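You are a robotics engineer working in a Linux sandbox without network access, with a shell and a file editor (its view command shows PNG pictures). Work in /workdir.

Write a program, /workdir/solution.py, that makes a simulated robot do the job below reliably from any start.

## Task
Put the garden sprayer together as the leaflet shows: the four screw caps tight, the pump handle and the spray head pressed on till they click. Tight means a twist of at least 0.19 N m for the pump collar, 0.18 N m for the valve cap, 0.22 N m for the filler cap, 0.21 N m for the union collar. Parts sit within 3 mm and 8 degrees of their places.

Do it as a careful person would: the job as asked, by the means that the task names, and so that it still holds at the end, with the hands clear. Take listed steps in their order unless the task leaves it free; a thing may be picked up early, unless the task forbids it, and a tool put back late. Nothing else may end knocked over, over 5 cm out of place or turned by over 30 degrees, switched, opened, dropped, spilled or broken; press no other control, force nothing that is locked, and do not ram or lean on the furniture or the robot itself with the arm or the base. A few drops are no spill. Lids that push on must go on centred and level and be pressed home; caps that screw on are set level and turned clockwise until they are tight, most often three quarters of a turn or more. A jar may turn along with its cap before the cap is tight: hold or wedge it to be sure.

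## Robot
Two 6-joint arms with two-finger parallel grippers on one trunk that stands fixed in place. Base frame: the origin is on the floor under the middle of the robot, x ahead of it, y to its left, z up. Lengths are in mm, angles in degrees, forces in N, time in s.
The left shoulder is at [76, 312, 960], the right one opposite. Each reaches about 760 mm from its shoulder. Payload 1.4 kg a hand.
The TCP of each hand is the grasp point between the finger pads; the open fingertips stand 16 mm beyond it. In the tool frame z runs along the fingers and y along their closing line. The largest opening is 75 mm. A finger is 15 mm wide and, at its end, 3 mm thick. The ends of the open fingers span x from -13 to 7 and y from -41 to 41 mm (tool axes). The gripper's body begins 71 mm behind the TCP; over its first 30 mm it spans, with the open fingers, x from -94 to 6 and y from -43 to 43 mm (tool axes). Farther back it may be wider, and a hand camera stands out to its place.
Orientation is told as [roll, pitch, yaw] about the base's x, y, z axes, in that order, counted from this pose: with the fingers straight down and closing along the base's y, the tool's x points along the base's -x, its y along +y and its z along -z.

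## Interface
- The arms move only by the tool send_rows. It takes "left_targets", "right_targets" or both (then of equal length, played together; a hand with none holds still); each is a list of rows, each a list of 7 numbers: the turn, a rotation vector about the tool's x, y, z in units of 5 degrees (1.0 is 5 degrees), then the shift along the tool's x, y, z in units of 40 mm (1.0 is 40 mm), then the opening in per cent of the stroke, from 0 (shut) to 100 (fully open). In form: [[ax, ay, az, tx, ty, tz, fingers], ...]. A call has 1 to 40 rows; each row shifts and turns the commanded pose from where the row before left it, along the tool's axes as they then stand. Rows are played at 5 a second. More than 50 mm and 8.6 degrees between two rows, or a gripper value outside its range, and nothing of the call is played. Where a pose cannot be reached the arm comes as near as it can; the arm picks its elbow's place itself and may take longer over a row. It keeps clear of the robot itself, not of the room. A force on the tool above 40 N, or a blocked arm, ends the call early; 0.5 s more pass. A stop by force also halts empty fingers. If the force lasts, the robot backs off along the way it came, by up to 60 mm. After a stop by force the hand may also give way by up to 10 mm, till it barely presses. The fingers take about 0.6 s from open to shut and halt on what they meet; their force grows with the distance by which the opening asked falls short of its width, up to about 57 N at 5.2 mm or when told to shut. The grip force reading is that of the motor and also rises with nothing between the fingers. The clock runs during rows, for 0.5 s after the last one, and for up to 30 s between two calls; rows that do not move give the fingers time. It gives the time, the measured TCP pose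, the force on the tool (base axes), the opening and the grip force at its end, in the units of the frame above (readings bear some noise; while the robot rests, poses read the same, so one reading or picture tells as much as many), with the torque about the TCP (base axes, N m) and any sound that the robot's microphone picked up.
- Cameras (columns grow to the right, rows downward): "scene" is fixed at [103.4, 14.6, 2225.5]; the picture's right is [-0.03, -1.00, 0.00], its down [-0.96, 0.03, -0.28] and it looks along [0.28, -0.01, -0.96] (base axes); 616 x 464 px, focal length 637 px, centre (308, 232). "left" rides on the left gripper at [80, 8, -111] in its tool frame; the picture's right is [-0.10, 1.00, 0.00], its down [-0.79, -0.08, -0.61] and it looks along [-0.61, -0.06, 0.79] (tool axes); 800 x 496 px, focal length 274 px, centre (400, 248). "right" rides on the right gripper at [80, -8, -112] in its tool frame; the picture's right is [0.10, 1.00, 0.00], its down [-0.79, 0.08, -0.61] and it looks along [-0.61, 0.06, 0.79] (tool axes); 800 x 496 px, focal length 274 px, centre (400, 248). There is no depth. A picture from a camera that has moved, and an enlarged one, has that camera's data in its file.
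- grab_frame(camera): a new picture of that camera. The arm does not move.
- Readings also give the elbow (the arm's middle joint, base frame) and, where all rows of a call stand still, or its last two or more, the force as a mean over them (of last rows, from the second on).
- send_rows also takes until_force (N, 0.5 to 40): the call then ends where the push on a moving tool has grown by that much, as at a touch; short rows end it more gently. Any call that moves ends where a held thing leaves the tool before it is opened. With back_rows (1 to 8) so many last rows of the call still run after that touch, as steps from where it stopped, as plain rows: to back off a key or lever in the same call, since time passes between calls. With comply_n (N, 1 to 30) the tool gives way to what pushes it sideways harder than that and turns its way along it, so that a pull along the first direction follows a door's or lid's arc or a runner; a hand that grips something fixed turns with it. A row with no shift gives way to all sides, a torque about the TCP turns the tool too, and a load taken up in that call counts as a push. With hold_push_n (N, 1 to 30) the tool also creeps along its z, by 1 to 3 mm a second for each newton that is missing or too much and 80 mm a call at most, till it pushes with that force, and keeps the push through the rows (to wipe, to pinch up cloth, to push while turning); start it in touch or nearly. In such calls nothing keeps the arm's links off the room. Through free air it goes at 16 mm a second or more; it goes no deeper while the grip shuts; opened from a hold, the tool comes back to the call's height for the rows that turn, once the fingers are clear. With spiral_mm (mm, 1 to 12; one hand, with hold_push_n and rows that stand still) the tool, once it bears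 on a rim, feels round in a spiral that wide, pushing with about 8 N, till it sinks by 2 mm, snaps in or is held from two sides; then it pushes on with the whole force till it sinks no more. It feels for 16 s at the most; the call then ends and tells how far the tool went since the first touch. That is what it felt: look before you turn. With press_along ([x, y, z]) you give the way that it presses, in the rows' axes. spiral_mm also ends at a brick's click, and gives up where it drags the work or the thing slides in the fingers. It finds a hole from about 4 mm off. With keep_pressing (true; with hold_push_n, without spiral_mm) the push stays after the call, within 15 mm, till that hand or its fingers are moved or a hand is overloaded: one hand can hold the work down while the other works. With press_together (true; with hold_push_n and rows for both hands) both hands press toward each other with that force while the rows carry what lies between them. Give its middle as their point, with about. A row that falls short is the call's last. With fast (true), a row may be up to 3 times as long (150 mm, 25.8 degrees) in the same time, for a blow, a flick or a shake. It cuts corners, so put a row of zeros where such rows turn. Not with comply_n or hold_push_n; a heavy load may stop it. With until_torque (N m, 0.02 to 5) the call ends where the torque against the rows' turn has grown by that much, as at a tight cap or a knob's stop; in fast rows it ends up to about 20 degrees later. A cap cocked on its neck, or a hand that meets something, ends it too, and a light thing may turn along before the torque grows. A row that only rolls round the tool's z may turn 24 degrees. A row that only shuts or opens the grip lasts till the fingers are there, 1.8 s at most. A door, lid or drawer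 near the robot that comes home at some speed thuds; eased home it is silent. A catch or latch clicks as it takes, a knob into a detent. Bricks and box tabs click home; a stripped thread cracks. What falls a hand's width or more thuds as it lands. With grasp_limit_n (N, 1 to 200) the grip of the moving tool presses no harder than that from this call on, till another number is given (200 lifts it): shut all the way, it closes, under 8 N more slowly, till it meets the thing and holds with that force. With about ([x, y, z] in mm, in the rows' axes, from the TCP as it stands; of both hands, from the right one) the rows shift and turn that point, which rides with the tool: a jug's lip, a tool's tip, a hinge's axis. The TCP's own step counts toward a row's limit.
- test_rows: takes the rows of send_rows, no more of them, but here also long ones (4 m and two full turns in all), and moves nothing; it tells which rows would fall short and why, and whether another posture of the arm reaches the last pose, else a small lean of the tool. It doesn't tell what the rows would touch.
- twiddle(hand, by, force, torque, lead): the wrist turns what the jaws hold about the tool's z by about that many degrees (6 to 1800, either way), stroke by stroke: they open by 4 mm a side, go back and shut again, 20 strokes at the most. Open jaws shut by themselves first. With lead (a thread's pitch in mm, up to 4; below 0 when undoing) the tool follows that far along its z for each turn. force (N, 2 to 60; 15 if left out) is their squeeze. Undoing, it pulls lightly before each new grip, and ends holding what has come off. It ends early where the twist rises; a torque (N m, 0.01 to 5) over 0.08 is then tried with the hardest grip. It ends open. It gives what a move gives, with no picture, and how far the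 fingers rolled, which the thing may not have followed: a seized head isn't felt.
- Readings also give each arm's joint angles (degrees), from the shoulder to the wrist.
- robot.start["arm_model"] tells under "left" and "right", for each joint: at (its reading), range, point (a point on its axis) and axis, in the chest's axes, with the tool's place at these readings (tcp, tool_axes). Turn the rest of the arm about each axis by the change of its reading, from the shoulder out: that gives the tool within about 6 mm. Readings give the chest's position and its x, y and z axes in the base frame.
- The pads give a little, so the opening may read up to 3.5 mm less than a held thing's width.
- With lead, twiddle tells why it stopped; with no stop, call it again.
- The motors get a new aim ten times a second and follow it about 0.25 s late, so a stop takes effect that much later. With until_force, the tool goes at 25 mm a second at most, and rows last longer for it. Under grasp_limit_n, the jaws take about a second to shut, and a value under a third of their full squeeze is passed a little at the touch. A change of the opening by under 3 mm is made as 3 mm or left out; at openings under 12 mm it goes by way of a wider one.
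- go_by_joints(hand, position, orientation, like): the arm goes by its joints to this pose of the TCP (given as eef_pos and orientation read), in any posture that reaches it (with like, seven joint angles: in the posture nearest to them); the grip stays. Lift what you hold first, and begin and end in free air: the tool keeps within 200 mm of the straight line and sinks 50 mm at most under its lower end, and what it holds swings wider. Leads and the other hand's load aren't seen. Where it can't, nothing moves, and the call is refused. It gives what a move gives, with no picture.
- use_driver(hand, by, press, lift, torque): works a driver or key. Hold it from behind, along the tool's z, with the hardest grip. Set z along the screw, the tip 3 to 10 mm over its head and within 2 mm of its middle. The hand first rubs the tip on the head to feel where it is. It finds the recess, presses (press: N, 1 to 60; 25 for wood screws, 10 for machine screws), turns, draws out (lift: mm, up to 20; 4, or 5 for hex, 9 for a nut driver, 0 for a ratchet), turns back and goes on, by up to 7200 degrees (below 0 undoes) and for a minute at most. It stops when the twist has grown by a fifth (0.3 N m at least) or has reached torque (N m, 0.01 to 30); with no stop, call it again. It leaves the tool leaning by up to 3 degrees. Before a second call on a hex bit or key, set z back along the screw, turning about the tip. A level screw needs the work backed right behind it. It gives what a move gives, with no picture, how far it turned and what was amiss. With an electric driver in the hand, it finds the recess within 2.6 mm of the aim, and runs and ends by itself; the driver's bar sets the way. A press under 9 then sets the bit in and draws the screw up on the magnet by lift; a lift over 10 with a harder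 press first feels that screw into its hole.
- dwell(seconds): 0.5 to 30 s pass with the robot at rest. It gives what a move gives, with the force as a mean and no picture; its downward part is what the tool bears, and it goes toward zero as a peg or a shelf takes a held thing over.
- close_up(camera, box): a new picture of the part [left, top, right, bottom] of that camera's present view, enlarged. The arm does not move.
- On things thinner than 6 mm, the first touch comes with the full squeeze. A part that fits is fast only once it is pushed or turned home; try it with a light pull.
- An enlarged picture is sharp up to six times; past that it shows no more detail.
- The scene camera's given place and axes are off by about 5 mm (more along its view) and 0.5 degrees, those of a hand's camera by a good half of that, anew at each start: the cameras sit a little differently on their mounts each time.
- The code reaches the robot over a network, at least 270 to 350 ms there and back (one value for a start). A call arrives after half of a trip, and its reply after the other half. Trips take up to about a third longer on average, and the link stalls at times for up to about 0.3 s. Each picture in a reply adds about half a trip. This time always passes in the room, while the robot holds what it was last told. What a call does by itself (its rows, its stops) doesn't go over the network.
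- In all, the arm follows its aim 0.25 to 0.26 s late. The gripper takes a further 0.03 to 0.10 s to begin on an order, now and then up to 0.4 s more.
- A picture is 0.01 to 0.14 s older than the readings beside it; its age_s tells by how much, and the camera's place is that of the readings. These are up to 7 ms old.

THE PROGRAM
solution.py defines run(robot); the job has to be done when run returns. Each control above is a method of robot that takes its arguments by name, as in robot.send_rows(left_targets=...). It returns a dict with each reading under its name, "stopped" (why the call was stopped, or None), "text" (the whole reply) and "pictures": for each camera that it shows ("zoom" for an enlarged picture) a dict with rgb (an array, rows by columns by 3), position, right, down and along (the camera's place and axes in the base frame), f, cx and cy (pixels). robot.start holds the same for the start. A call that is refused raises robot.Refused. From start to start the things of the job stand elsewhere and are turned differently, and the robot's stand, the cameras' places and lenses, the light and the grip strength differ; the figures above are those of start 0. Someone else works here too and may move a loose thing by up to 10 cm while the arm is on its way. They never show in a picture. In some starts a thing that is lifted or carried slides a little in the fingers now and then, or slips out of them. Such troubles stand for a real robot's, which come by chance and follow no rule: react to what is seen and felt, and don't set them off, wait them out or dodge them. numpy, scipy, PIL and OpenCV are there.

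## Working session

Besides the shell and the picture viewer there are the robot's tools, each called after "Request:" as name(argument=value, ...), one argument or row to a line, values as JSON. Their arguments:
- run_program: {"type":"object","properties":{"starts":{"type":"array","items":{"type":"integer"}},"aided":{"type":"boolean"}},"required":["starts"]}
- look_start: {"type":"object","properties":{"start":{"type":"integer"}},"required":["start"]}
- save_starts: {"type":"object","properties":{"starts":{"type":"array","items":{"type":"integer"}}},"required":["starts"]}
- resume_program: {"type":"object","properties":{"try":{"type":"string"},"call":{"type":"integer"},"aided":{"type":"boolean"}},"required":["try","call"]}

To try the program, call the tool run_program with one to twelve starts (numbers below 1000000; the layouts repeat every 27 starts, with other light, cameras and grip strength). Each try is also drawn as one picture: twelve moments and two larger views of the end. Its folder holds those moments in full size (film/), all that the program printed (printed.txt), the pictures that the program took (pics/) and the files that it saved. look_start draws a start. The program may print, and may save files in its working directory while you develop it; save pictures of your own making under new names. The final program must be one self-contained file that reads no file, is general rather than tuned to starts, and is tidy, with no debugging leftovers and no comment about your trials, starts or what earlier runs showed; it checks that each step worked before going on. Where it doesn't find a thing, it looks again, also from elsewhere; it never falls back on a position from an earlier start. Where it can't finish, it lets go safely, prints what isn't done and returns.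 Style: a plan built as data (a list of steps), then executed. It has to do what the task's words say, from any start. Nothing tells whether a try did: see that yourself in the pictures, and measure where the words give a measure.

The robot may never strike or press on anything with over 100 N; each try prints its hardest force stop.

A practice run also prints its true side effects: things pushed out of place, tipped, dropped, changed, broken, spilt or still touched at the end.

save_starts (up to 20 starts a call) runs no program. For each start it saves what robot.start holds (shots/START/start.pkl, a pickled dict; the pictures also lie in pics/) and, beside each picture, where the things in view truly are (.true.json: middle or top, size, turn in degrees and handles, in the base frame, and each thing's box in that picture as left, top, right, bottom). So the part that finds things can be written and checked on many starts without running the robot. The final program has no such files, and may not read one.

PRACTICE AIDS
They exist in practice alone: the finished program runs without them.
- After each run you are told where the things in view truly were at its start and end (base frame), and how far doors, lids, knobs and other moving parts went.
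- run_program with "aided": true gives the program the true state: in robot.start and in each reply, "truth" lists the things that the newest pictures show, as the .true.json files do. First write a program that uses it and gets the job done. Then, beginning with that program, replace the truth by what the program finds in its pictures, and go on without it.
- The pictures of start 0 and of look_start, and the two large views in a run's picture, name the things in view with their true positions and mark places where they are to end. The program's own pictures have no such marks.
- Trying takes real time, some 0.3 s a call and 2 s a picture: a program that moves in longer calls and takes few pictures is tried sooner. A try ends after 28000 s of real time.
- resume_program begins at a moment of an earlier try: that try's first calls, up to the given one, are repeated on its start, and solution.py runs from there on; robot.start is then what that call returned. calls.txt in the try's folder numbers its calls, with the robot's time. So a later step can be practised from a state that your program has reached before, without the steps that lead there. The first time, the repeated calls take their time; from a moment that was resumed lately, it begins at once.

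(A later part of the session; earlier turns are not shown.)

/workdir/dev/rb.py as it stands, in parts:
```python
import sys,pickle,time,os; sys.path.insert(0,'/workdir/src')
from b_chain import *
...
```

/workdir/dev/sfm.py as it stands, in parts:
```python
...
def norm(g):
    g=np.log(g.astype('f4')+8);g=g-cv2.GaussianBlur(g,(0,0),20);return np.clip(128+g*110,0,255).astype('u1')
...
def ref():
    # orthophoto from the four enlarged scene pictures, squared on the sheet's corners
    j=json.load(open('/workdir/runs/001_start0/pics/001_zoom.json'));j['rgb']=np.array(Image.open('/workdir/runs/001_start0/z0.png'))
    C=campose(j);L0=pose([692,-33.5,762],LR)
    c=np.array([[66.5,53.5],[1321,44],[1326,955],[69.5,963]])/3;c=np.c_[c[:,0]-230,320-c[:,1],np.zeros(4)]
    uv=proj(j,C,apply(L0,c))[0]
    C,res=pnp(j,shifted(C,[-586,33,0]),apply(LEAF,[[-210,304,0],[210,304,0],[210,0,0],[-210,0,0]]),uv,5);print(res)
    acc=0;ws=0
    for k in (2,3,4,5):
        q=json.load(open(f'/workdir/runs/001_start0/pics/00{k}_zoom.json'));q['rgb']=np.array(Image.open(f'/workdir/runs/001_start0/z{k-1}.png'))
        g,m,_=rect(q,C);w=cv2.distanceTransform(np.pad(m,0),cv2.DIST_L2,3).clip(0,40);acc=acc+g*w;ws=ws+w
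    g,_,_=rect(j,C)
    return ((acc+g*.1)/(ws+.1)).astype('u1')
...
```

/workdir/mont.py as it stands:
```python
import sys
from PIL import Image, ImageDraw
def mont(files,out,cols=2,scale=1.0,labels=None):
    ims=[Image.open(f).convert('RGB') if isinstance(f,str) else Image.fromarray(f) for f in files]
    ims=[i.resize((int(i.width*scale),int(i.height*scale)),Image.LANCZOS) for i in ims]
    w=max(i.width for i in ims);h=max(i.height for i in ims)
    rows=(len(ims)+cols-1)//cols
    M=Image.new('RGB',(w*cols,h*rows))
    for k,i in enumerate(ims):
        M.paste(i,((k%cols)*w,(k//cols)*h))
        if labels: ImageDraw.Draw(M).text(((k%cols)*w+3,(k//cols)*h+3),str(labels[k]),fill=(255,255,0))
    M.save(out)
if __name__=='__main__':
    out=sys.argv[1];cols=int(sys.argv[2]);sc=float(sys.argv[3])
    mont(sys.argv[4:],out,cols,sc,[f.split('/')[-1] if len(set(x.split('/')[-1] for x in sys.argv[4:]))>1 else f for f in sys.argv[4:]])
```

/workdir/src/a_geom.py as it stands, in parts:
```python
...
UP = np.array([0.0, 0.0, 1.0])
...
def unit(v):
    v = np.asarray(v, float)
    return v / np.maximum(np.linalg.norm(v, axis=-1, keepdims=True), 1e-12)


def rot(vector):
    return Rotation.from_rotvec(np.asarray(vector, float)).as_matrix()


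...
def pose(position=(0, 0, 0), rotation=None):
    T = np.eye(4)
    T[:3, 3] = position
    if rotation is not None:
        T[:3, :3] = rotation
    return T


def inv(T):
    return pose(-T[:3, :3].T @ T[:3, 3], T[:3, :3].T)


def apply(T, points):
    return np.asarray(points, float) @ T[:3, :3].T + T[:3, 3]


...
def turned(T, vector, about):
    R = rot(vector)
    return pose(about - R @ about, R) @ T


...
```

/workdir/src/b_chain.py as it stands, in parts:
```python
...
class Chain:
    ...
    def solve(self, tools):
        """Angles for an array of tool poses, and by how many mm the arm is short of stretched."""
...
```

```bash
cd /workdir; cat > src/c_solids.py <<'E'
from b_chain import *
from scipy.spatial import ConvexHull

# --------------------------------------------------------------------------------------
# Solids. Each tells its edges as seen from an eye, what it hides, and how far points are
# from it. An edge sample is a point, the edge's direction, the outward normal and a kind.
# --------------------------------------------------------------------------------------

OUTLINE, CREASE, PRINTED = 0, 1, 2


def stack_edges(pieces):
    if not pieces:
        return np.zeros((0, 3)), np.zeros((0, 3)), np.zeros((0, 3)), np.zeros(0, int)
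    return tuple(np.concatenate(column) for column in zip(*pieces))


def straight_edge(a, b, normal, kind, spacing):
    count = max(1, int(np.linalg.norm(b - a) / spacing))
    share = (np.arange(count)[:, None] + 0.5) / count
    return (a + share * (b - a), np.tile(unit(b - a), (count, 1)), np.tile(normal, (count, 1)),
            np.full(count, kind))


class Lathe:
    """A solid of revolution, from a closed outline of (radius, height) that runs anticlockwise."""

    def __init__(self, outline, place=None):
        self.place = np.eye(4) if place is None else place
        self.a = np.array(outline, float)
        self.b = np.roll(self.a, -1, axis=0)
        along = unit(self.b - self.a)
        self.normals = np.column_stack([along[:, 1], -along[:, 0]])
        before = np.roll(along, 1, axis=0)
        self.bends = np.arctan2(before[:, 0] * along[:, 1] - before[:, 1] * along[:, 0],
                                np.sum(before * along, 1))
        self.radius, self.low, self.high = self.a[:, 0].max(), *np.sort(self.a[:, 1])[[0, -1]]
        self.centre = apply(self.place, [0, 0, (self.low + self.high) / 2])
        self.size = np.hypot(self.radius, (self.high - self.low) / 2)

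    def edges(self, eye, spacing):
        eye = apply(inv(self.place), eye)
        far, bearing = np.hypot(eye[0], eye[1]), np.arctan2(eye[1], eye[0])
        pieces = []
        for i, (r, z) in enumerate(self.a):
            now, before = self.normals[i], self.normals[i - 1]
            if r > 0 and abs(self.bends[i]) > 0.1:
                count = max(16, int(2 * np.pi * r / spacing))
                phi = (np.arange(count) + 0.5) * 2 * np.pi / count
                out = np.column_stack([np.cos(phi + bearing), np.sin(phi + bearing), 0 * phi])
                facing = [n[0] * (far * np.cos(phi) - r) + n[1] * (eye[2] - z) > 0
                          for n in (now, before)]
                outline = (facing[0] != facing[1]) & (self.bends[i] > 0)
                keep = outline | (facing[0] & facing[1] & (abs(self.bends[i]) > 0.7))
                mean = unit(now + before)
                pieces.append(((out * r + UP * z)[keep], np.cross(UP, out)[keep],
                               (out * mean[0] + UP * mean[1])[keep],
                               np.where(outline, OUTLINE, CREASE)[keep]))
            if now[0] > 0.05 and np.linalg.norm(self.b[i] - self.a[i]) > min(2.0, spacing):
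                cosine = (now[0] * r - now[1] * (eye[2] - z)) / (now[0] * max(far, 1e-6))
                for sign in (-1, 1) if abs(cosine) < 1 else ():
                    phi = bearing + sign * np.arccos(cosine)
                    out = np.array([np.cos(phi), np.sin(phi), 0])
                    ends = [out * p[0] + UP * p[1] for p in (self.a[i], self.b[i])]
                    pieces.append(straight_edge(*ends, out * now[0] + UP * now[1], OUTLINE, spacing))
        points, along, normals, kinds = stack_edges(pieces)
        R = self.place[:3, :3]
        return apply(self.place, points), along @ R.T, normals @ R.T, kinds

    def hides(self, eye, points):
        back = inv(self.place)
        p = apply(back, points)[:, :, None]
        d = apply(back, eye)[None, :, None] - p
        rise = self.b[:, 1] - self.a[:, 1]
        flat = np.abs(rise) < 1e-9
        with np.errstate(all="ignore"):
            t = (self.a[flat, 1] - p[:, 2]) / d[:, 2]
            r = np.hypot(p[:, 0] + t * d[:, 0], p[:, 1] + t * d[:, 1])
            hit = ((t > 0) & (t < 1) & ((r - self.a[flat, 0]) * (r - self.b[flat, 0]) < 0)).any(1)
            a, b = self.a[~flat], self.b[~flat]
            slope = (b[:, 0] - a[:, 0]) / rise[~flat]
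            r0, r1 = a[:, 0] + slope * (p[:, 2] - a[:, 1]), slope * d[:, 2]
            square = d[:, 0] ** 2 + d[:, 1] ** 2 - r1 ** 2
            half = p[:, 0] * d[:, 0] + p[:, 1] * d[:, 1] - r0 * r1
            root = np.sqrt(half ** 2 - square * (p[:, 0] ** 2 + p[:, 1] ** 2 - r0 ** 2))
            for t in ((root - half) / square, (-root - half) / square):
                z = p[:, 2] + t * d[:, 2]
                hit |= ((t > 0) & (t < 1) & ((z - a[:, 1]) * (z - b[:, 1]) < 0)).any(1)
        return hit

    def distance(self, points):
        p = apply(inv(self.place), points)
        q = np.column_stack([np.hypot(p[:, 0], p[:, 1]), p[:, 2]])[:, None] - self.a
        along = self.b - self.a
        share = np.clip(np.sum(q * along, 2) / np.sum(along ** 2, 1), 0, 1)
        nearest = np.linalg.norm(q - share[..., None] * along, axis=2)
        nearest = nearest[:, (self.a[:, 0] > 0) | (self.b[:, 0] > 0)].min(1)
        level = (q[..., 1] >= 0) != (q[..., 1] >= along[:, 1])
        crossed = level & (self.normals[:, 0] * np.sum(q * self.normals, 2) < 0)
        return np.where(crossed.sum(1) % 2, -nearest, nearest)

    def surface(self, spacing):
        rings = []
        for a, b in zip(self.a, self.b):
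            for share in np.arange(0, 1, min(1.0, spacing / np.linalg.norm(b - a))):
                r, z = a + share * (b - a)
                phi = np.linspace(0, 2 * np.pi, max(6, int(2 * np.pi * r / spacing)), endpoint=False)
                rings.append(np.column_stack([r * np.cos(phi), r * np.sin(phi), z + 0 * phi]))
        return apply(self.place, np.concatenate(rings))


class Hull:
    """The convex hull of some points."""

    def __init__(self, points):
        hull = ConvexHull(points)
        self.corners = hull.points[hull.vertices]
        self.triangles = hull.points[hull.simplices]
        self.planes = np.unique(np.round(hull.equations, 6), axis=0)
        self.centre = (hull.min_bound + hull.max_bound) / 2
        self.size = np.linalg.norm(self.corners - self.centre, axis=1).max()
        face, slot = np.nonzero(hull.neighbors > np.arange(len(hull.simplices))[:, None])
        sides = np.stack([hull.equations[face], hull.equations[hull.neighbors[face, slot]]], 1)
        ends = hull.points[hull.simplices[face[:, None], (slot[:, None] + [1, 2]) % 3]]
        flatness = np.sum(sides[:, 0, :3] * sides[:, 1, :3], 1)
        real = flatness < 0.9999
        self.sides, self.ends, self.sharp = sides[real], ends[real], flatness[real] < 0.7

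    def edges(self, eye, spacing):
        facing = self.sides[..., :3] @ eye + self.sides[..., 3] > 0
        outline = facing[:, 0] != facing[:, 1]
        long = np.linalg.norm(self.ends[:, 0] - self.ends[:, 1], axis=1) > spacing / 2
        return stack_edges([
            straight_edge(*self.ends[i], unit(self.sides[i, :, :3].sum(0)),
                          OUTLINE if outline[i] else CREASE, spacing)
            for i in np.nonzero(long & (outline | (facing.all(1) & self.sharp)))[0]])

    def hides(self, eye, points):
        start = points @ self.planes[:, :3].T + self.planes[:, 3]
        rate = (eye - points) @ self.planes[:, :3].T
        t = -start / np.where(np.abs(rate) < 1e-9, 1e-9, rate)
        enter = np.where(rate < 0, t, 0).max(1)
        return enter < np.where(rate < 0, 1, t).min(1).clip(max=1)

    def distance(self, points):
        return (points @ self.planes[:, :3].T + self.planes[:, 3]).max(1)

    def surface(self, spacing):
        edges = [straight_edge(a, b, UP, CREASE, spacing)[0] for a, b in self.ends]
        return np.concatenate(edges + [self.corners])


class Printed:
    """Dark lines on a face, given by their ends."""

    def __init__(self, lines, normal):
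        self.lines, self.normal = np.array(lines, float), np.array(normal, float)
        self.centre, self.size = self.lines.mean((0, 1)), 0.0

    def edges(self, eye, spacing):
        return stack_edges([straight_edge(a, b, self.normal, PRINTED, spacing) for a, b in self.lines])


def box(xs, ys, zs, rounding=0.0):
    spans = [(min(s) + rounding, max(s) - rounding) for s in (xs, ys, zs)]
    arc = np.linspace(0, np.pi / 2, 4)
    eighth = np.array([[np.cos(a) * np.cos(b), np.sin(a) * np.cos(b), np.sin(b)]
                       for a in arc for b in arc]) * rounding
    return np.concatenate([[spans[0][i], spans[1][j], spans[2][k]] + eighth * (2 * np.array([i, j, k]) - 1)
                           for i in (0, 1) for j in (0, 1) for k in (0, 1)])


class Thing:
    """Solids at a pose. Those of a thing that isn't crisp only hide and obstruct."""

    def __init__(self, name, solids, place=None, crisp=True):
        self.name, self.solids, self.crisp = name, solids, crisp
        self.pose = np.eye(4) if place is None else place

    def edges(self, eye, spacing):
        eye = apply(inv(self.pose), eye)
        points, along, normals, kinds = stack_edges([s.edges(eye, spacing) for s in self.solids])
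        R = self.pose[:3, :3]
        return apply(self.pose, points), along @ R.T, normals @ R.T, kinds

    def hides(self, eye, points):
        back = inv(self.pose)
        eye, points = apply(back, eye), apply(back, points)
        rays = unit(points - eye)
        hidden = np.zeros(len(points), bool)
        for solid in self.solids:
            near = ~hidden & (np.linalg.norm(np.cross(rays, solid.centre - eye), axis=1) < solid.size)
            if near.any():
                hidden[near] = solid.hides(eye, points[near])
        return hidden

    def distance(self, points, within=np.inf):
        """Distance of each point, or within where it is farther than that."""
        points = apply(inv(self.pose), points)
        result = np.full(len(points), within, float)
        for solid in self.solids:
            near = np.linalg.norm(points - solid.centre, axis=1) < solid.size + within
            if solid.size and near.any():
                result[near] = np.minimum(result[near], solid.distance(points[near]))
        return result
E
cat > src/d_fit.py <<'E'
from c_solids import *
import cv2

# --------------------------------------------------------------------------------------
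# Fitting things and cameras to the edges in pictures
# --------------------------------------------------------------------------------------


class View:
    """A picture and the best known pose of its camera. Its blinds hide things in it alone."""

    def __init__(self, picture, place, blinds=()):
        self.rgb, self.f = picture["rgb"], picture["f"]
        self.middle = np.array([picture["cx"], picture["cy"]])
        self.size = np.array(self.rgb.shape[1::-1])
        self.pose, self.blinds, self.blurred = place, list(blinds), {}

    @property
    def eye(self):
        return self.pose[:3, 3]

    def project(self, points):
        p = apply(inv(self.pose), points)
        return self.middle + self.f * p[..., :2] / np.maximum(p[..., 2:], 1e-3), p[..., 2]

    def rays(self, pixels):
        flat = (np.asarray(pixels, float) - self.middle) / self.f
        return np.concatenate([flat, np.ones(flat.shape[:-1] + (1,))], -1) @ self.pose[:3, :3].T

    def shows(self, pixels, border=3):
        return np.all((pixels > border) & (pixels < self.size - border), axis=-1)

    def smooth(self, sigma):
        sigma = float(0.8 * 1.5 ** np.round(np.log(max(sigma, 0.8) / 0.8) / np.log(1.5)))
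        if sigma not in self.blurred:
            self.blurred = {sigma: cv2.GaussianBlur(self.rgb.astype(np.float32), (0, 0), sigma)}
        return self.blurred[sigma]


def sample(image, pixels):
    """Image values at an array of pixel positions."""
    flat = pixels.reshape(-1, 2).astype(np.float32) - 0.5
    padded = np.pad(flat, ((0, -len(flat) % 512 or 512), (0, 0))).reshape(-1, 512, 2)
    values = cv2.remap(image, padded, None, cv2.INTER_LINEAR, borderMode=cv2.BORDER_REPLICATE)
    return values.reshape(-1, *image.shape[2:])[:len(flat)].reshape(pixels.shape[:-1] + image.shape[2:])


class Edges:
    """The edge samples of a thing that a view shows."""

    def __init__(self, view, thing, others, step=7.0, most=500):
        centre = apply(thing.pose, np.mean([s.centre for s in thing.solids], axis=0))
        spacing = step * max(np.linalg.norm(centre - view.eye), 80.0) / view.f
        points, along, normals, kinds = thing.edges(view.eye, max(spacing, 0.8))
        pixels, depth = view.project(points)
        keep = np.nonzero(view.shows(pixels) & (depth > 30))[0]
        keep = keep[::1 + len(keep) // (2 * most)]
        for other in [thing] + [t for t in list(others) + view.blinds if t is not thing]:
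            lift = 0.08 if other is thing else 0.3
            keep = keep[~other.hides(view.eye, points[keep] + lift * normals[keep])]
        self.view, self.thing = view, thing
        self.points, self.kinds = points[keep], kinds[keep]
        self.pixels, self.depth = pixels[keep], depth[keep]
        self.along = unit(view.project(self.points + 0.1 * along[keep])[0] - self.pixels)
        across = self.along[:, ::-1] * [1, -1]
        outward = view.project(self.points + 0.1 * normals[keep])[0] - self.pixels
        self.across = across * np.where(np.sum(across * outward, 1) < 0, -1, 1)[:, None]

    def __len__(self):
        return len(self.points)

    def slopes(self):
        """Pixels that each sample moves across its edge per unit of a twist (shift, turn)."""
        flat = (self.pixels - self.view.middle) / self.view.f
        local = np.column_stack([self.across, -np.sum(self.across * flat, 1)])
        pull = (local * (self.view.f / self.depth)[:, None]) @ self.view.pose[:3, :3].T
        return np.hstack([pull, np.cross(self.points, pull)])

    def peaks(self, reach, count=5):
        """Offsets in pixels and strengths (0 to 1) of the picture's edges across each sample."""
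        step = max(1.0, reach / 30)
        offsets = np.arange(-np.ceil(reach / step) - 5, np.ceil(reach / step) + 6) * step
        image = self.view.smooth(0.7 * step)
        line = self.pixels[:, None] + offsets[:, None] * self.across[:, None]
        ahead, behind = (sample(image, line + side * 2 * step * self.along[:, None]) for side in (1, -1))
        colours = (ahead + behind + sample(image, line)) / 3
        change = np.linalg.norm(colours[:, 4:-2] - colours[:, 2:-4], axis=2)
        aslant = np.linalg.norm(ahead - behind, axis=2)[:, 3:-3]
        grey = colours.mean(2)
        dip = np.minimum(grey[:, 6:], grey[:, :-6]) - grey[:, 3:-3]
        valley = (grey[:, 6:] + grey[:, :-6]) / 2 - grey[:, 3:-3]
        printed = (self.kinds == PRINTED)[:, None]
        response = np.where(printed, valley, change)
        contrast = np.where(printed, 2 * dip, change - 0.6 * aslant) / (grey[:, 3:-3] + 25)
        left, mid, right = response[:, :-2], response[:, 1:-1], response[:, 2:]
        strength = np.maximum(contrast[:, 1:-1] - 0.02, 0)
        strength = strength / (strength + 0.15) * ((mid >= left) & (mid > right))
        strength = strength * self.view.shows(line[:, 4:-4], 2)
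        where = offsets[4:-4] + step * 0.5 * (left - right) / np.minimum(left - 2 * mid + right, -1e-6)
        best = np.argsort(-strength, axis=1)[:, :count]
        return np.take_along_axis(where, best, 1), np.take_along_axis(strength, best, 1), step


def twists(centre, shift, turn, axes=None):
    """The ways a body may be off, one standard deviation each: mm along and degrees about axes."""
    axes = np.eye(3) if axes is None else axes[:3, :3]
    shifts = (axes * shift).T
    turns = (axes * np.radians(turn)).T
    ways = np.vstack([np.hstack([shifts, 0 * shifts]), np.hstack([np.cross(centre, turns), turns])])
    return ways[np.abs(ways).sum(1) > 0].T


def twisted(T, twist):
    """A pose moved by a twist, which is small where the pose stands."""
    shift = twist[:3] + np.cross(twist[3:], T[:3, 3])
    return pose(T[:3, 3] + shift, rot(twist[3:]) @ T[:3, :3])


class Fit:
    """Moves views and things till the things' edges lie on those in the pictures.

    Each freedom is a list of views and things that move together, and their twists. The fit
    looks for edges within each of the reaches (mm) in turn.
    """

    def __init__(self, views, things, freedoms, reaches=(3.0, 1.2), others=(), step=7.0):
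        self.views, self.things, self.step = views, things, step
        self.hiding = list(things) + list(others)
        self.ways, start = {}, 0
        count = sum(ways.shape[1] for _, ways in freedoms)
        for members, ways in freedoms:
            for member in members:
                self.ways.setdefault(member, np.zeros((6, count)))[:, start:start + ways.shape[1]] = ways
            start += ways.shape[1]
        self.moved, self.spread = np.zeros(count), np.eye(count)
        self.groups, self.hits = [], []
        for turn, reach in enumerate(reaches):
            self.settle(reach, search=turn == 0)

    def settle(self, reach, search):
        still = np.zeros((6, len(self.moved)))
        groups = [Edges(v, t, self.hiding, self.step) for v in self.views for t in self.things if t.crisp]
        self.groups = [g for g in groups if len(g)]
        if not self.groups:
            return
        columns = []
        for g in self.groups:
            scale = g.view.f / g.depth
            span = max(reach * np.median(scale), 3.0)
            where, strength, step = g.peaks(span)
            slopes = g.slopes() @ (self.ways.get(g.thing, still) - self.ways.get(g.view, still))
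            trust = np.where(g.kinds == CREASE, 0.5, 1.0) / np.sqrt(1 + len(g) / 40)
            columns.append((where, strength, slopes, np.full(len(g), span),
                            np.hypot(0.6 * step, 0.15 * scale), trust))
        where, strength, slopes, span, noise, trust = (np.concatenate(c) for c in zip(*columns))

        def merit(moves, width):
            miss = (where[None] - (moves @ slopes.T)[..., None]) / width[:, None]
            found = (strength * np.exp(-0.5 * miss ** 2)).max(2)
            return found @ trust - 0.15 * np.sum((moves + self.moved) ** 2, 1)

        def climb(move, widths):
            for width in widths:
                miss = where - (slopes @ move)[:, None]
                pull = strength ** 2 * np.exp(-0.5 * (miss / width[:, None]) ** 2)
                total = pull.sum(1)
                weight = trust * total / (total + 0.04) / width ** 2
                normal = (slopes.T * weight) @ slopes + np.eye(len(move))
                offset = (pull * miss).sum(1) / (total + 1e-12)
                move = move + np.linalg.solve(normal, slopes.T @ (weight * offset) - move - self.moved)
            return move, normal

        starts = np.zeros((1, len(self.moved)))
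        if search:
            guesses = np.random.default_rng(0).normal(size=(240, len(self.moved))) * 1.2
            scores = np.concatenate([merit(g, np.maximum(span / 5, noise)) for g in np.split(guesses, 8)])
            starts = np.vstack([starts, guesses[np.argsort(-scores)[:5]]])
        widths = [np.maximum(span * share, noise) for share in (.35, .3, .25, .2, .15, .1, .07, .05, 0, 0)]
        climbs = [climb(start, widths) for start in starts]
        move, normal = climbs[int(np.argmax(merit(np.array([c[0] for c in climbs]), 1.5 * noise)))]
        self.moved += move
        self.spread = np.linalg.inv(normal)
        for member, ways in self.ways.items():
            member.pose = twisted(member.pose, ways @ move)
        miss = (where - (slopes @ move)[:, None]) / noise[:, None]
        hits = ((strength > 0.2) & (np.abs(miss) < 2.2)).any(1)
        self.hits = np.split(hits, np.cumsum([len(g) for g in self.groups])[:-1])

    def support(self, thing=None, view=None):
        """The share of outline samples that met an edge, and how many were in view."""
        hits = [h[g.kinds != CREASE] for g, h in zip(self.groups, self.hits)
                if thing in (None, g.thing) and view in (None, g.view)]
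        hits = np.concatenate(hits) if hits else np.zeros(0)
        return (float(hits.mean()) if len(hits) else 0.0), len(hits)

    def doubt(self, member, centre):
        """Covariance of the shift of a point of a member, and of its turn."""
        ways = self.ways[member]
        ways = np.vstack([ways[:3] + np.cross(ways[3:].T, centre).T, ways[3:]])
        return ways @ self.spread @ ways.T
E
cat > dev/viz.py <<'E'
import sys; sys.path.insert(0,'/workdir/src'); sys.path.insert(0,'/workdir')
from d_fit import *
from PIL import Image
from mont import mont
def overlay(view,things,others=(),up=1,step=5,hits=None):
    im=cv2.resize(view.rgb,None,fx=up,fy=up,interpolation=cv2.INTER_CUBIC)
    for t in things:
        g=Edges(view,t,list(things)+list(others),step,2000)
        for p,k in zip(g.pixels,g.kinds):
            u,v=(p*up).astype(int)
            im[v,u]=[(0,255,0),(255,0,255),(255,0,0)][k]
            if up>1: im[v:v+2,u:u+2]=im[v,u]
    return im
def gridview(view,origin,ex,ey,xr,yr,S=10,major=10,minor=None):
    """the picture resampled on a plane, with a mm grid"""
    U,V=np.meshgrid(np.arange(xr[0]*S,xr[1]*S)/S,np.arange(yr[1]*S,yr[0]*S,-1)/S)
    P=np.asarray(origin)+U[...,None]*np.asarray(ex,float)+V[...,None]*np.asarray(ey,float)
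    uv=view.project(P)[0].astype('f4')-.5
    im=cv2.remap(view.rgb,uv,None,cv2.INTER_CUBIC)
    im=(255*(im/255.)**.7).astype('u1');o=im.copy()
    for x in np.arange(np.ceil(xr[0]/major)*major,xr[1],major):
        X=int((x-xr[0])*S);cv2.line(o,(X,0),(X,o.shape[0]),(0,255,255),1);cv2.putText(im,'%g'%x,(X+2,10),0,.35,(255,255,0))
    for y in np.arange(np.ceil(yr[0]/major)*major,yr[1],major):
        Y=int((yr[1]-y)*S);cv2.line(o,(0,Y),(o.shape[1],Y),(0,255,255),1);cv2.putText(im,'%g'%y,(2,Y-2),0,.35,(255,255,0))
    return cv2.addWeighted(im,.75,o,.25,0)
E
cat > dev/t7.py <<'E'
from sfm import *
from viz import *
out,PW=pickle.load(open('sfm2.pkl','rb'))
G=pose([.3,0,.8],None)@turned(np.eye(4),np.radians([-.09,.21,.16]),np.array([100,0,850.]))
V=[View(o['pic'],G@o['C']) for o in out]
def mosaic(z,xr,yr,S,VV=V):
    U,W=np.meshgrid(np.arange(xr[0]*S,xr[1]*S)/S,np.arange(yr[1]*S,yr[0]*S,-1)/S)
    P=np.stack([W,-U,0*U+z],-1);L=[]
    for v in VV:
        uv=v.project(P)[0];im=cv2.remap(v.rgb,uv.astype('f4')-.5,None,cv2.INTER_LINEAR).astype('f2');im[~v.shows(uv)]=np.nan;L.append(im)
    im=np.nan_to_num(np.nanmean(np.array(L,dtype='f4'),0));im=(255*(im/255.)**.7).astype('u1')
    return im
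if __name__=='__main__':
    ims=[]
    for z in (852,854,856,858):
        ims.append(np.hstack([mosaic(z,(-y-26,-y+26),(x-26,x+26),6) for x,y in((0,0),(42,75),(-30,75),(0,-75))]))
    Image.fromarray(np.vstack(ims)).save('/tmp/a.png')
E
cd dev; time python3 t7.py 2>&1 | grep -v -i warn
```

```text
real	0m12.715s
user	0m11.200s
sys	0m1.587s
```

View /tmp/a.png

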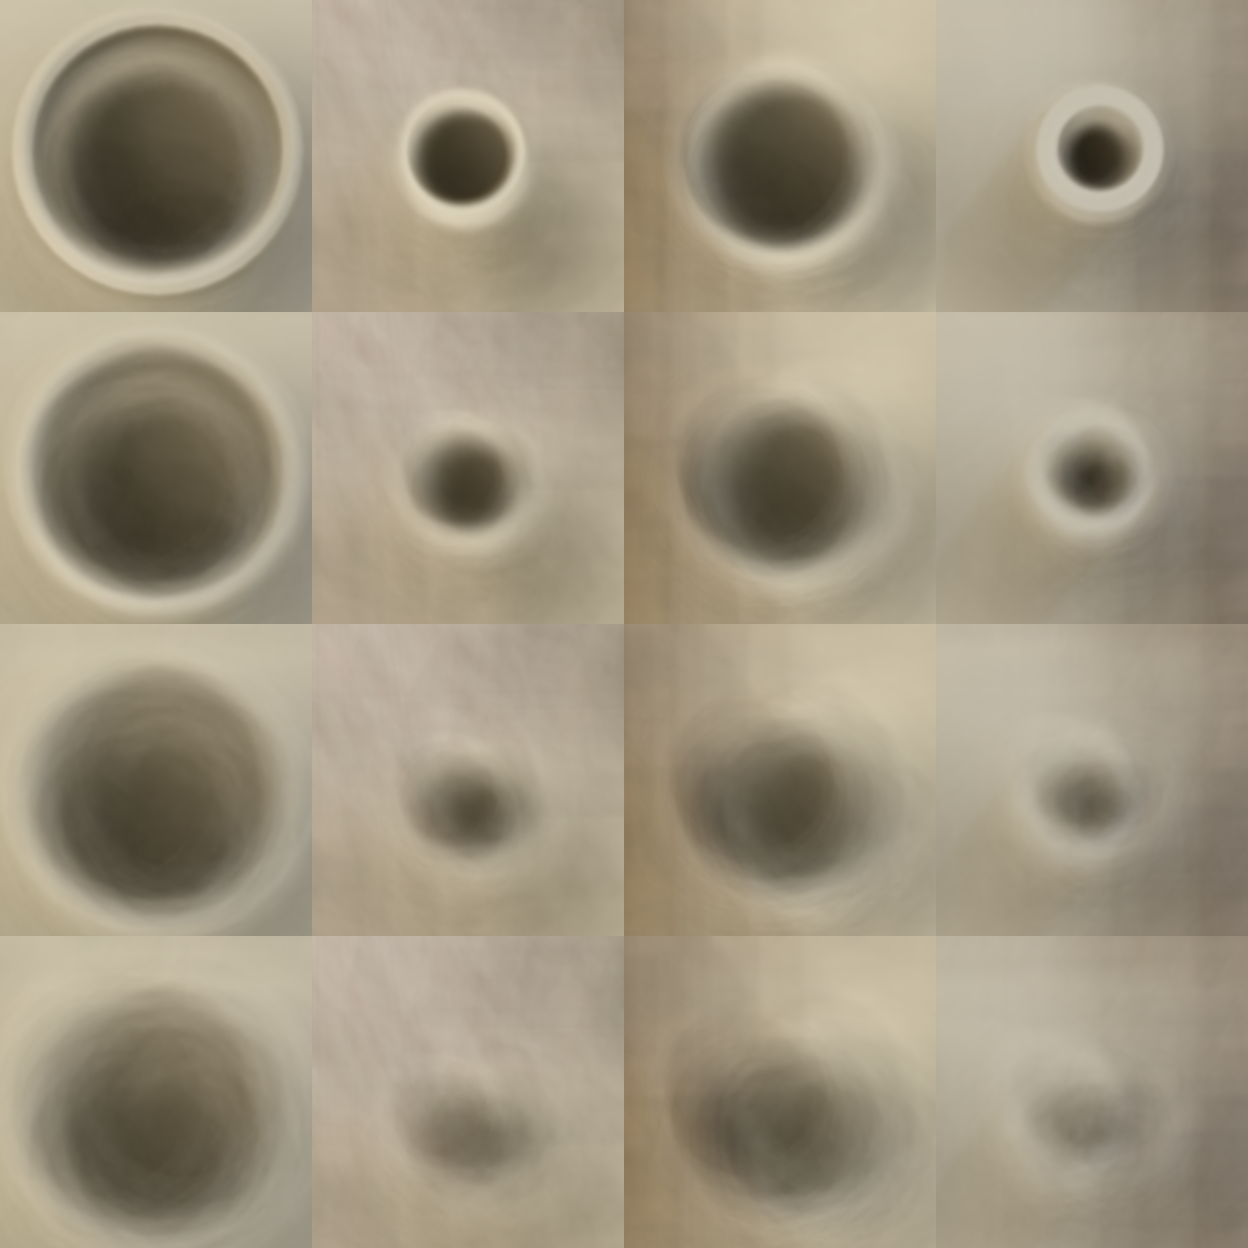

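```bash
cd /workdir; cat > dev/t8.py <<'E'
import warnings;warnings.simplefilter('ignore')
from t7 import *
def sharp(im):
    g=cv2.GaussianBlur(im.astype('f4'),(0,0),1);return np.mean((cv2.Sobel(g,-1,1,0)**2+cv2.Sobel(g,-1,0,1)**2).sum(2)**2)**.25
for name,(x,y),r,zs in [('pump',(0,0),26,(848,856)),('valve',(42,75),13,(845,854)),('fill',(-30,75),20,(844,853)),('union',(0,-75),13,(848,856)),('rod',(60,195),8,(896,906)),('dip',(60,-190),13,(855,865)),('standL',(60,250),30,(770,790))]:
    Z=np.arange(zs[0],zs[1],.5 if r<30 else 1);s=[sharp(mosaic(z,(-y-r,-y+r),(x-r,x+r),3)) for z in Z];k=np.argmax(s);print(name,Z[k],np.round(s[max(k-1,0):k+2],1))
ims=[mosaic(z,(-310,310),(-240,260),1.2) for z in (762,)]
Image.fromarray(np.vstack(ims)).save('/tmp/a.png')
E
cd dev; time python3 t8.py 2>&1 | grep -v -i warn
```

```text
pump 848.5 [123.8 139.5 137. ]
valve 851.0 [177.9 185.9 179. ]
fill 849.0 [172.  184.2 176.2]
union 850.5 [150.  166.9 160.3]
rod 897.0 [62.  63.1 59.1]
dip 857.5 [147.8 156.7 154.9]
standL 776 [86.7 90.9 85.2]
real	0m16.307s
user	0m15.029s
sys	0m1.560s
```

```bash
cd /workdir; sed -i 's/^G=pose(\[.3,0,.8\],None)@/G=pose([-.2,0.3,4.8],None)@/' dev/t7.py; cat > dev/t8.py <<'E'
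import warnings;warnings.simplefilter('ignore')
from t7 import *
def grid(im,xr,yr,S,major):
    o=im.copy()
    for x in np.arange(np.ceil(xr[0]/major)*major,xr[1],major):
        X=int((x-xr[0])*S);cv2.line(o,(X,0),(X,o.shape[0]),(0,255,255),1);cv2.putText(im,'%g'%-x,(X+2,10),0,.35,(255,255,0))
    for y in np.arange(np.ceil(yr[0]/major)*major,yr[1],major):
        Y=int((yr[1]-y)*S);cv2.line(o,(0,Y),(o.shape[1],Y),(0,255,255),1);cv2.putText(im,'%g'%y,(2,Y-2),0,.35,(255,255,0))
    return cv2.addWeighted(im,.8,o,.2,0)
xr,yr=(-330,330),(-230,130)
a=grid(mosaic(780,xr,yr,2,V[::2]),xr,yr,2,50)
# leaflet
L=G@LEAF
U,W=np.meshgrid(np.arange(-220*3,220*3)/3,np.arange(315*3,-10*3,-1)/3);P=apply(L,np.stack([U,W,0*U],-1));acc=0;n=0
for v in V[::2]:
    uv=v.project(P)[0];m=v.shows(uv);acc=acc+cv2.remap(v.rgb,uv.astype('f4')-.5,None,cv2.INTER_LINEAR).mean(2)*m;n=n+m
g=acc/np.maximum(n,1)
def mins(p,ax,thr):
    d=p[2:]+p[:-2]-2*p[1:-1];return [(round(float(ax[i+1]+(p[i]-p[i+2])/(2*d[i])*(ax[1]-ax[0])),2),round(float(d[i]),1)) for i in range(len(d)) if p[i+1]<p[i] and p[i+1]<=p[i+2] and d[i]>thr]
for lo,hi in((12,90),(100,175),(190,260)):print('cols',mins(np.median(g[(W[:,0]>lo)&(W[:,0]<hi)],0),U[0],3))
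for lo,hi in((-190,-10),(10,190)):print('rows',mins(np.median(g[:,(U[0]>lo)&(U[0]<hi)],1),W[:,0],3))
p=np.median(g[100:900],0);d=np.diff(p);print('sides',U[0][np.argmax(d[:50])],U[0][-50+np.argmin(d[-50:])-1])
p=np.median(g[:,100:-100],1);d=np.diff(p);print('top/bot',W[np.argmax(d[:50]),0],W[-50+np.argmin(d[-50:])-1,0]);print(L)
Image.fromarray(a).save('/tmp/a.png')
E
cd dev; time python3 t8.py 2>&1 | grep -v -i warn
```

```text
cols [(-201.49, 17.5), (-168.51, 5.4), (-153.6, 3.2), (-147.26, 14.0), (-136.87, 6.7), (-101.81, 19.3), (-100.44, 27.3), (-3.85, 8.3), (-0.15, 8.4), (9.3, 3.0), (49.7, 28.0), (51.18, 24.2), (66.67, 8.7), (168.33, 8.6), (201.32, 15.0)]
cols [(-201.44, 14.9), (-159.45, 4.1), (-158.59, 5.1), (-157.37, 8.0), (-153.18, 26.4), (-144.29, 5.3), (-134.85, 17.6), (-101.78, 25.2), (-100.4, 30.9), (-85.51, 5.9), (-78.82, 5.3), (-57.17, 9.0), (-53.51, 14.7), (-50.53, 9.4), (-47.99, 18.6), (-6.5, 8.1), (-0.74, 33.5), (0.65, 33.2), (25.09, 5.4), (27.98, 3.4), (30.49, 3.7), (32.5, 13.3), (49.16, 3.1), (52.95, 4.0), (55.11, 4.0), (55.6, 8.8), (67.8, 14.9), (74.82, 3.5), (100.31, 30.6), (101.71, 29.4), (159.5, 5.4), (175.18, 4.9), (201.34, 9.8)]
cols [(-201.34, 14.6), (-180.63, 4.1), (-174.66, 6.2), (-174.15, 5.6), (-157.31, 3.8), (-156.62, 3.0), (-150.03, 3.3), (-148.68, 4.0), (-146.65, 5.6), (-126.59, 9.4), (-114.15, 3.3), (-101.67, 19.4), (-100.41, 19.8), (-82.19, 3.9), (-72.07, 9.5), (-67.17, 5.5), (-57.19, 11.9), (-31.41, 3.3), (-24.83, 11.1), (-0.69, 29.7), (0.69, 28.9), (29.48, 7.0), (33.51, 3.3), (48.61, 3.9), (75.18, 3.3), (100.37, 24.2), (101.72, 21.4), (125.04, 3.4), (132.77, 5.4), (157.27, 9.8), (194.17, 4.8), (201.39, 7.3)]
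rows [(303.48, 3.2), (293.65, 20.3), (288.6, 3.1), (285.79, 14.1), (284.37, 21.8), (281.67, 10.1), (279.22, 18.3), (271.03, 18.2), (184.35, 28.5), (182.91, 26.9), (130.5, 10.2), (117.53, 4.1), (114.83, 5.8), (107.62, 10.6), (96.33, 33.0), (94.85, 26.3), (77.15, 3.5), (8.18, 5.4)]
rows [(304.16, 13.0), (297.33, 3.0), (292.47, 4.4), (270.87, 15.4), (265.75, 4.2), (184.29, 26.6), (182.81, 24.5), (170.34, 5.9), (96.22, 32.5), (94.77, 34.3), (79.89, 22.6), (8.19, 7.6)]
sides -211.0 210.33333333333334
top/bot 302.3333333333333 1.3333333333333333
[[  0.     0.5   -0.86 105.48]
 [ -1.     0.    -0.     0.18]
 [  0.     0.86   0.5  766.78]
 [  0.     0.     0.     1.  ]]
real	0m10.012s
user	0m8.701s
sys	0m1.732s
```

View /tmp/a.png

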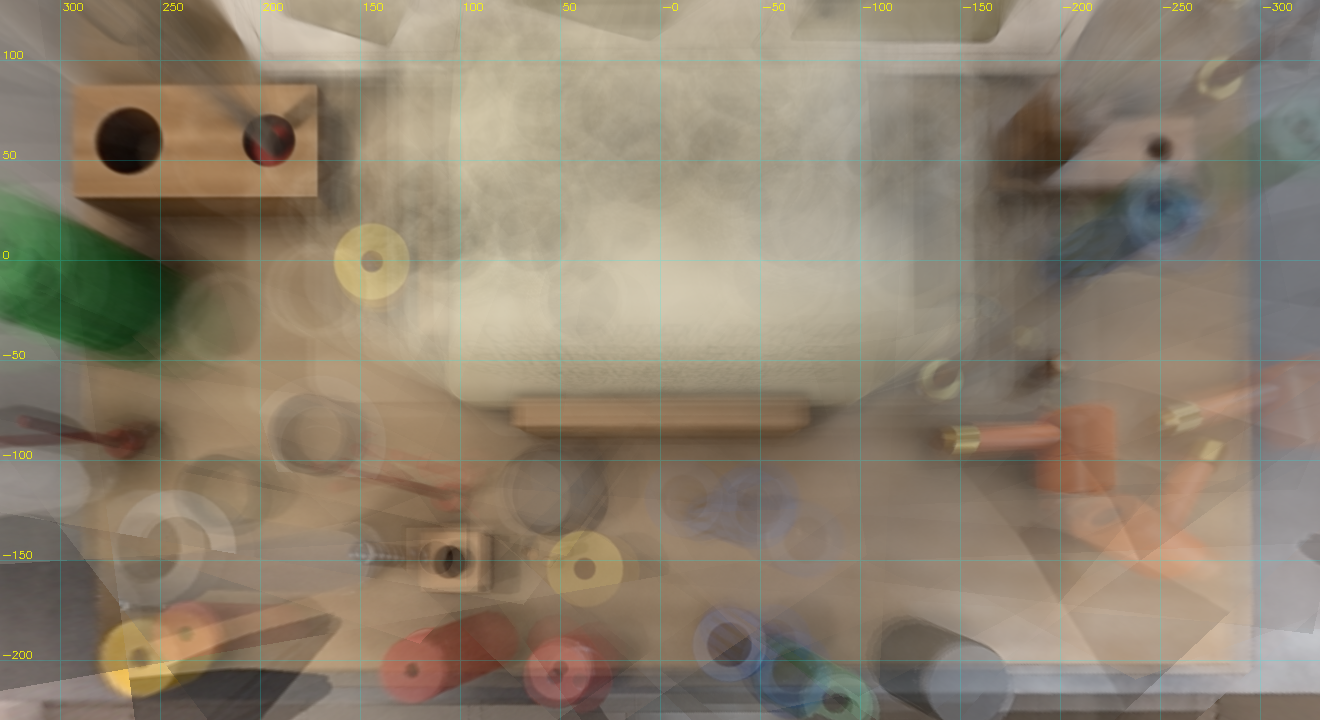

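```bash
cd /workdir; cat > dev/pfit.py <<'E'
from viz import *
from scipy.spatial import cKDTree
np.set_printoptions(precision=2,suppress=True,linewidth=200)
def pstep(build,P,free,views,reach,width,others=(),viewsig=None,step=7,prior=3.0,per=None):
    """one Gauss-Newton step on the named parameters (and each view's pose)"""
    eps=1e-3;base=build(P);pert=[build({**P,k:P[k]+eps}) for k in free]
    H=np.eye(len(free))/prior**2;b=np.zeros(len(free));back=[];hit=[]
    changed=[[j for j in range(len(free)) if sig(pert[j][i])!=sig(base[i])] for i in range(len(base))]
    for v in views:
        Js=[];Jv=[];ws=[];rs=[]
        for i,t in enumerate(base):
            if not t.crisp or (per and not per(v,t)): continue
            g=Edges(v,t,base+list(others),step)
            if not len(g): continue
            sc=v.f/g.depth;where,st,stp=g.peaks(max(reach*np.median(sc),3));sl=g.slopes()
            w=np.hypot(width*sc,.6*stp)
            pull=st**2*np.exp(-.5*(where/w[:,None])**2);tot=pull.sum(1)
            rs.append((pull*where).sum(1)/(tot+1e-12));ws.append(tot/(tot+.04)/w**2)
            hit.append((t.name,(tot>.04).mean()))
            J=np.zeros((len(g),len(free)))
            centre=apply(t.pose,np.mean([s.centre for s in t.solids],axis=0));sp=max(step*max(np.linalg.norm(centre-v.eye),80.)/v.f,.8)
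            for j in changed[i]:
                raw=pert[j][i].edges(v.eye,sp)[0];d,k=cKDTree(raw).query(g.points)
                J[:,j]=np.where(d<60*eps,np.sum((raw[k]-g.points)*sl[:,:3],1)/eps,0)
            Js.append(J);Jv.append(-sl)
        if not Js: continue
        J=np.concatenate(Js);w=np.concatenate(ws);r=np.concatenate(rs)
        if viewsig:
            W=twists(v.eye,viewsig[0],viewsig[1]);K=np.concatenate(Jv)@W
            A_=np.linalg.inv((K.T*w)@K+np.eye(6));B=(K.T*w)@J;c=K.T@(w*r)
            H+=(J.T*w)@J-B.T@A_@B;b+=J.T@(w*r)-B.T@A_@c;back.append((v,W,A_,B,c))
        else: H+=(J.T*w)@J;b+=J.T@(w*r)
    d=np.linalg.solve(H,b)
    for v,W,A_,B,c in back: v.pose=twisted(v.pose,W@(A_@(c-B@d)))
    for k,x in zip(free,d):P[k]+=x
    return dict(zip(free,np.sqrt(np.diag(np.linalg.inv(H))))),{n:round(np.mean([h for m,h in hit if m==n]),2).item() for n in dict(hit)}
def sig(t):
    return t.pose.tobytes()+b''.join((s.a.tobytes()+s.place.tobytes()) if isinstance(s,Lathe) else s.corners.tobytes() if isinstance(s,Hull) else s.lines.tobytes() for s in t.solids)
def show(P,sd): print(', '.join('%s=%.2f%s'%(k,P[k],'?' if sd[k]>.15 else '') for k in sd))
E
cat > dev/t9.py <<'E'
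import warnings;warnings.simplefilter('ignore')
from t7 import *
from pfit import *
import types
P=dict(tx=70,ty=105,tz=838,rr=8,pR=24,pr=21,pb=17,pz=856,pc=851,vx=42,vy=75,vR=11,vr=8.3,vz=855,fx=-30,fy=75,fR=17,fr=14,fz=853,ux=0,uy=-75,uR=10.5,ur=7,uz=856,
 lx=105.5,ly=0,lz=766.8,la=30.2,lw=210.6,lh=303.5,l0=0.5,c1=101.05,c2=201.4,r0=8.2,r1=95.5,r2=183.6,r3=270.9,
 sx0=32,sx1=88,sy0=171,sy1=294,sz=780,bx0=-210,by0=-300,by1=300,cx=-88,cy=73,cz=784,qx0=-165,qx1=-135,qy0=90,qy1=120,qz=776,
 dx0=42,dx1=78,dy0=-268,dy1=-172,dz=772,ex0=45,ex1=75,ey0=-205,ey1=-175,ez=800,kx=45,ky=123,kz=784,rodx=60,rody=195,rodz=902,rodr=5,dipx=60,dipy=-190,dipz=861,dipR=11,dipr=7,diph=10,dips=6,pz0=0)
def build(P):
    p=types.SimpleNamespace(**P)
    tube=lambda R,r,z,x,y:Lathe([(r,p.tz-5),(R,p.tz-5),(R,z),(r,z)],pose([x,y,0]))
    a=np.radians(p.la);L=pose([p.lx,p.ly,p.lz],np.column_stack([[0,-1,0],[np.sin(a),0,np.cos(a)],[-np.cos(a),0,np.sin(a)]]))
    lines=[[(u,p.r0,0),(u,p.r3,0)] for u in(-p.c2,-p.c1,p.c2)]+[[(u,p.r1,0),(u,p.r3,0)] for u in(0,p.c1)]+[[(p.c1/2,p.r0,0),(p.c1/2,p.r1,0)]]+[[(-p.c2,v,0),(p.c2,v,0)] for v in(p.r0,p.r1,p.r2,p.r3)]
    return [Thing('tank',[Hull(box((-p.tx,p.tx),(-p.ty,p.ty),(762,p.tz),p.rr))]),
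     Thing('necks',[Lathe([(p.pb,p.tz-5),(p.pR,p.tz-5),(p.pR,p.pz),(p.pr,p.pz),(p.pr,p.pc),(p.pb,p.pc)]),tube(p.vR,p.vr,p.vz,p.vx,p.vy),tube(p.fR,p.fr,p.fz,p.fx,p.fy),tube(p.uR,p.ur,p.uz,p.ux,p.uy)]),
     Thing('sheet',[Hull(box((-p.lw,p.lw),(p.l0,p.lh),(-.5,0)))],L),Thing('lines',[Printed(lines,UP)],L),
     Thing('standL',[Hull(box((p.sx0,p.sx1),(p.sy0,p.sy1),(762,p.sz)))]),
     Thing('board',[Hull(box((p.bx0,230),(p.by0,p.by1),(750,762)))]),
     Thing('cleat',[Hull(box((p.cx,-71),(-p.cy,p.cy),(762,p.cz))),Hull(box((-p.kx,p.kx),(106,p.ky),(762,p.kz))),Hull(box((-p.kx,p.kx),(-106,-p.ky),(762,p.kz)))]),
     Thing('block',[Hull(box((p.qx0,p.qx1),(p.qy0,p.qy1),(762,p.qz)))]),
     Thing('standR',[Hull(box((p.dx0,p.dx1),(p.dy0,p.dy1),(762,p.dz))),Hull(box((p.ex0,p.ex1),(p.ey0,p.ey1),(p.dz,p.ez)))]),
     Thing('rod',[Lathe([(0,790),(p.rodr,790),(p.rodr,p.rodz),(0,p.rodz)],pose([p.rodx,p.rody,0]))]),
     Thing('dip',[Lathe([(0,770),(p.dips,770),(p.dips,p.dipz-p.diph),(p.dipR,p.dipz-p.diph),(p.dipR,p.dipz),(p.dipr,p.dipz),(p.dipr,p.dipz-8),(0,p.dipz-8)],pose([p.dipx,p.dipy,0]))])]
if __name__=='__main__':
    VV=V[::2];free=[k for k in P if k not in('pz0',)]
    for reach,w in((6,3),(5,2),(4,1.5),(3,1),(2,.6),(1.5,.4),(1,.25)):
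        sd,h=pstep(build,P,free,VV,reach,w)
    show(P,sd);print(h);pickle.dump(P,open('P9.pkl','wb'))
    mont([overlay(V[i],build(P)) for i in(3,21)],'/tmp/a.png',2)
E
cd dev; time python3 t9.py 2>&1 | grep -v -i warn
```

```text
tx=69.96, ty=105.07, tz=838.11, rr=8.56, pR=22.46, pr=21.66, pb=16.73, pz=854.63, pc=852.87, vx=42.18, vy=75.64, vR=9.27, vr=7.98, vz=854.78, fx=-29.72, fy=76.10, fR=14.10, fr=13.86, fz=852.77, ux=0.80, uy=-76.03, uR=11.43, ur=5.41, uz=854.77, lx=105.49?, ly=0.64, lz=766.57?, la=30.21, lw=210.77, lh=302.20?, l0=1.04?, c1=101.09, c2=201.45, r0=8.29?, r1=95.74?, r2=183.63?, r3=271.08?, sx0=31.98, sx1=87.85, sy0=171.70, sy1=293.91, sz=779.78, bx0=-214.47, by0=-293.97, by1=299.52?, cx=-84.64, cy=69.88, cz=786.40, qx0=-165.42, qx1=-135.15, qy0=94.64, qy1=125.19, qz=772.77, dx0=43.62, dx1=78.79, dy0=-266.57?, dy1=-173.64, dz=771.72, ex0=48.51, ex1=73.55, ey0=-202.66, ey1=-177.67, ez=796.46, kx=39.82, ky=120.14, kz=786.42, rodx=60.29, rody=195.78, rodz=901.68, rodr=4.77, dipx=61.32, dipy=-190.14, dipz=861.43, dipR=11.03, dipr=6.02, diph=12.24, dips=5.08
{'tank': 0.89, 'necks': 0.8, 'sheet': 0.95, 'lines': 0.68, 'standL': 0.9, 'board': 0.1, 'cleat': 0.92, 'standR': 0.8, 'rod': 0.76, 'block': 0.94, 'dip': 0.86}
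real	0m33.632s
user	1m3.291s
sys	0m0.286s
```

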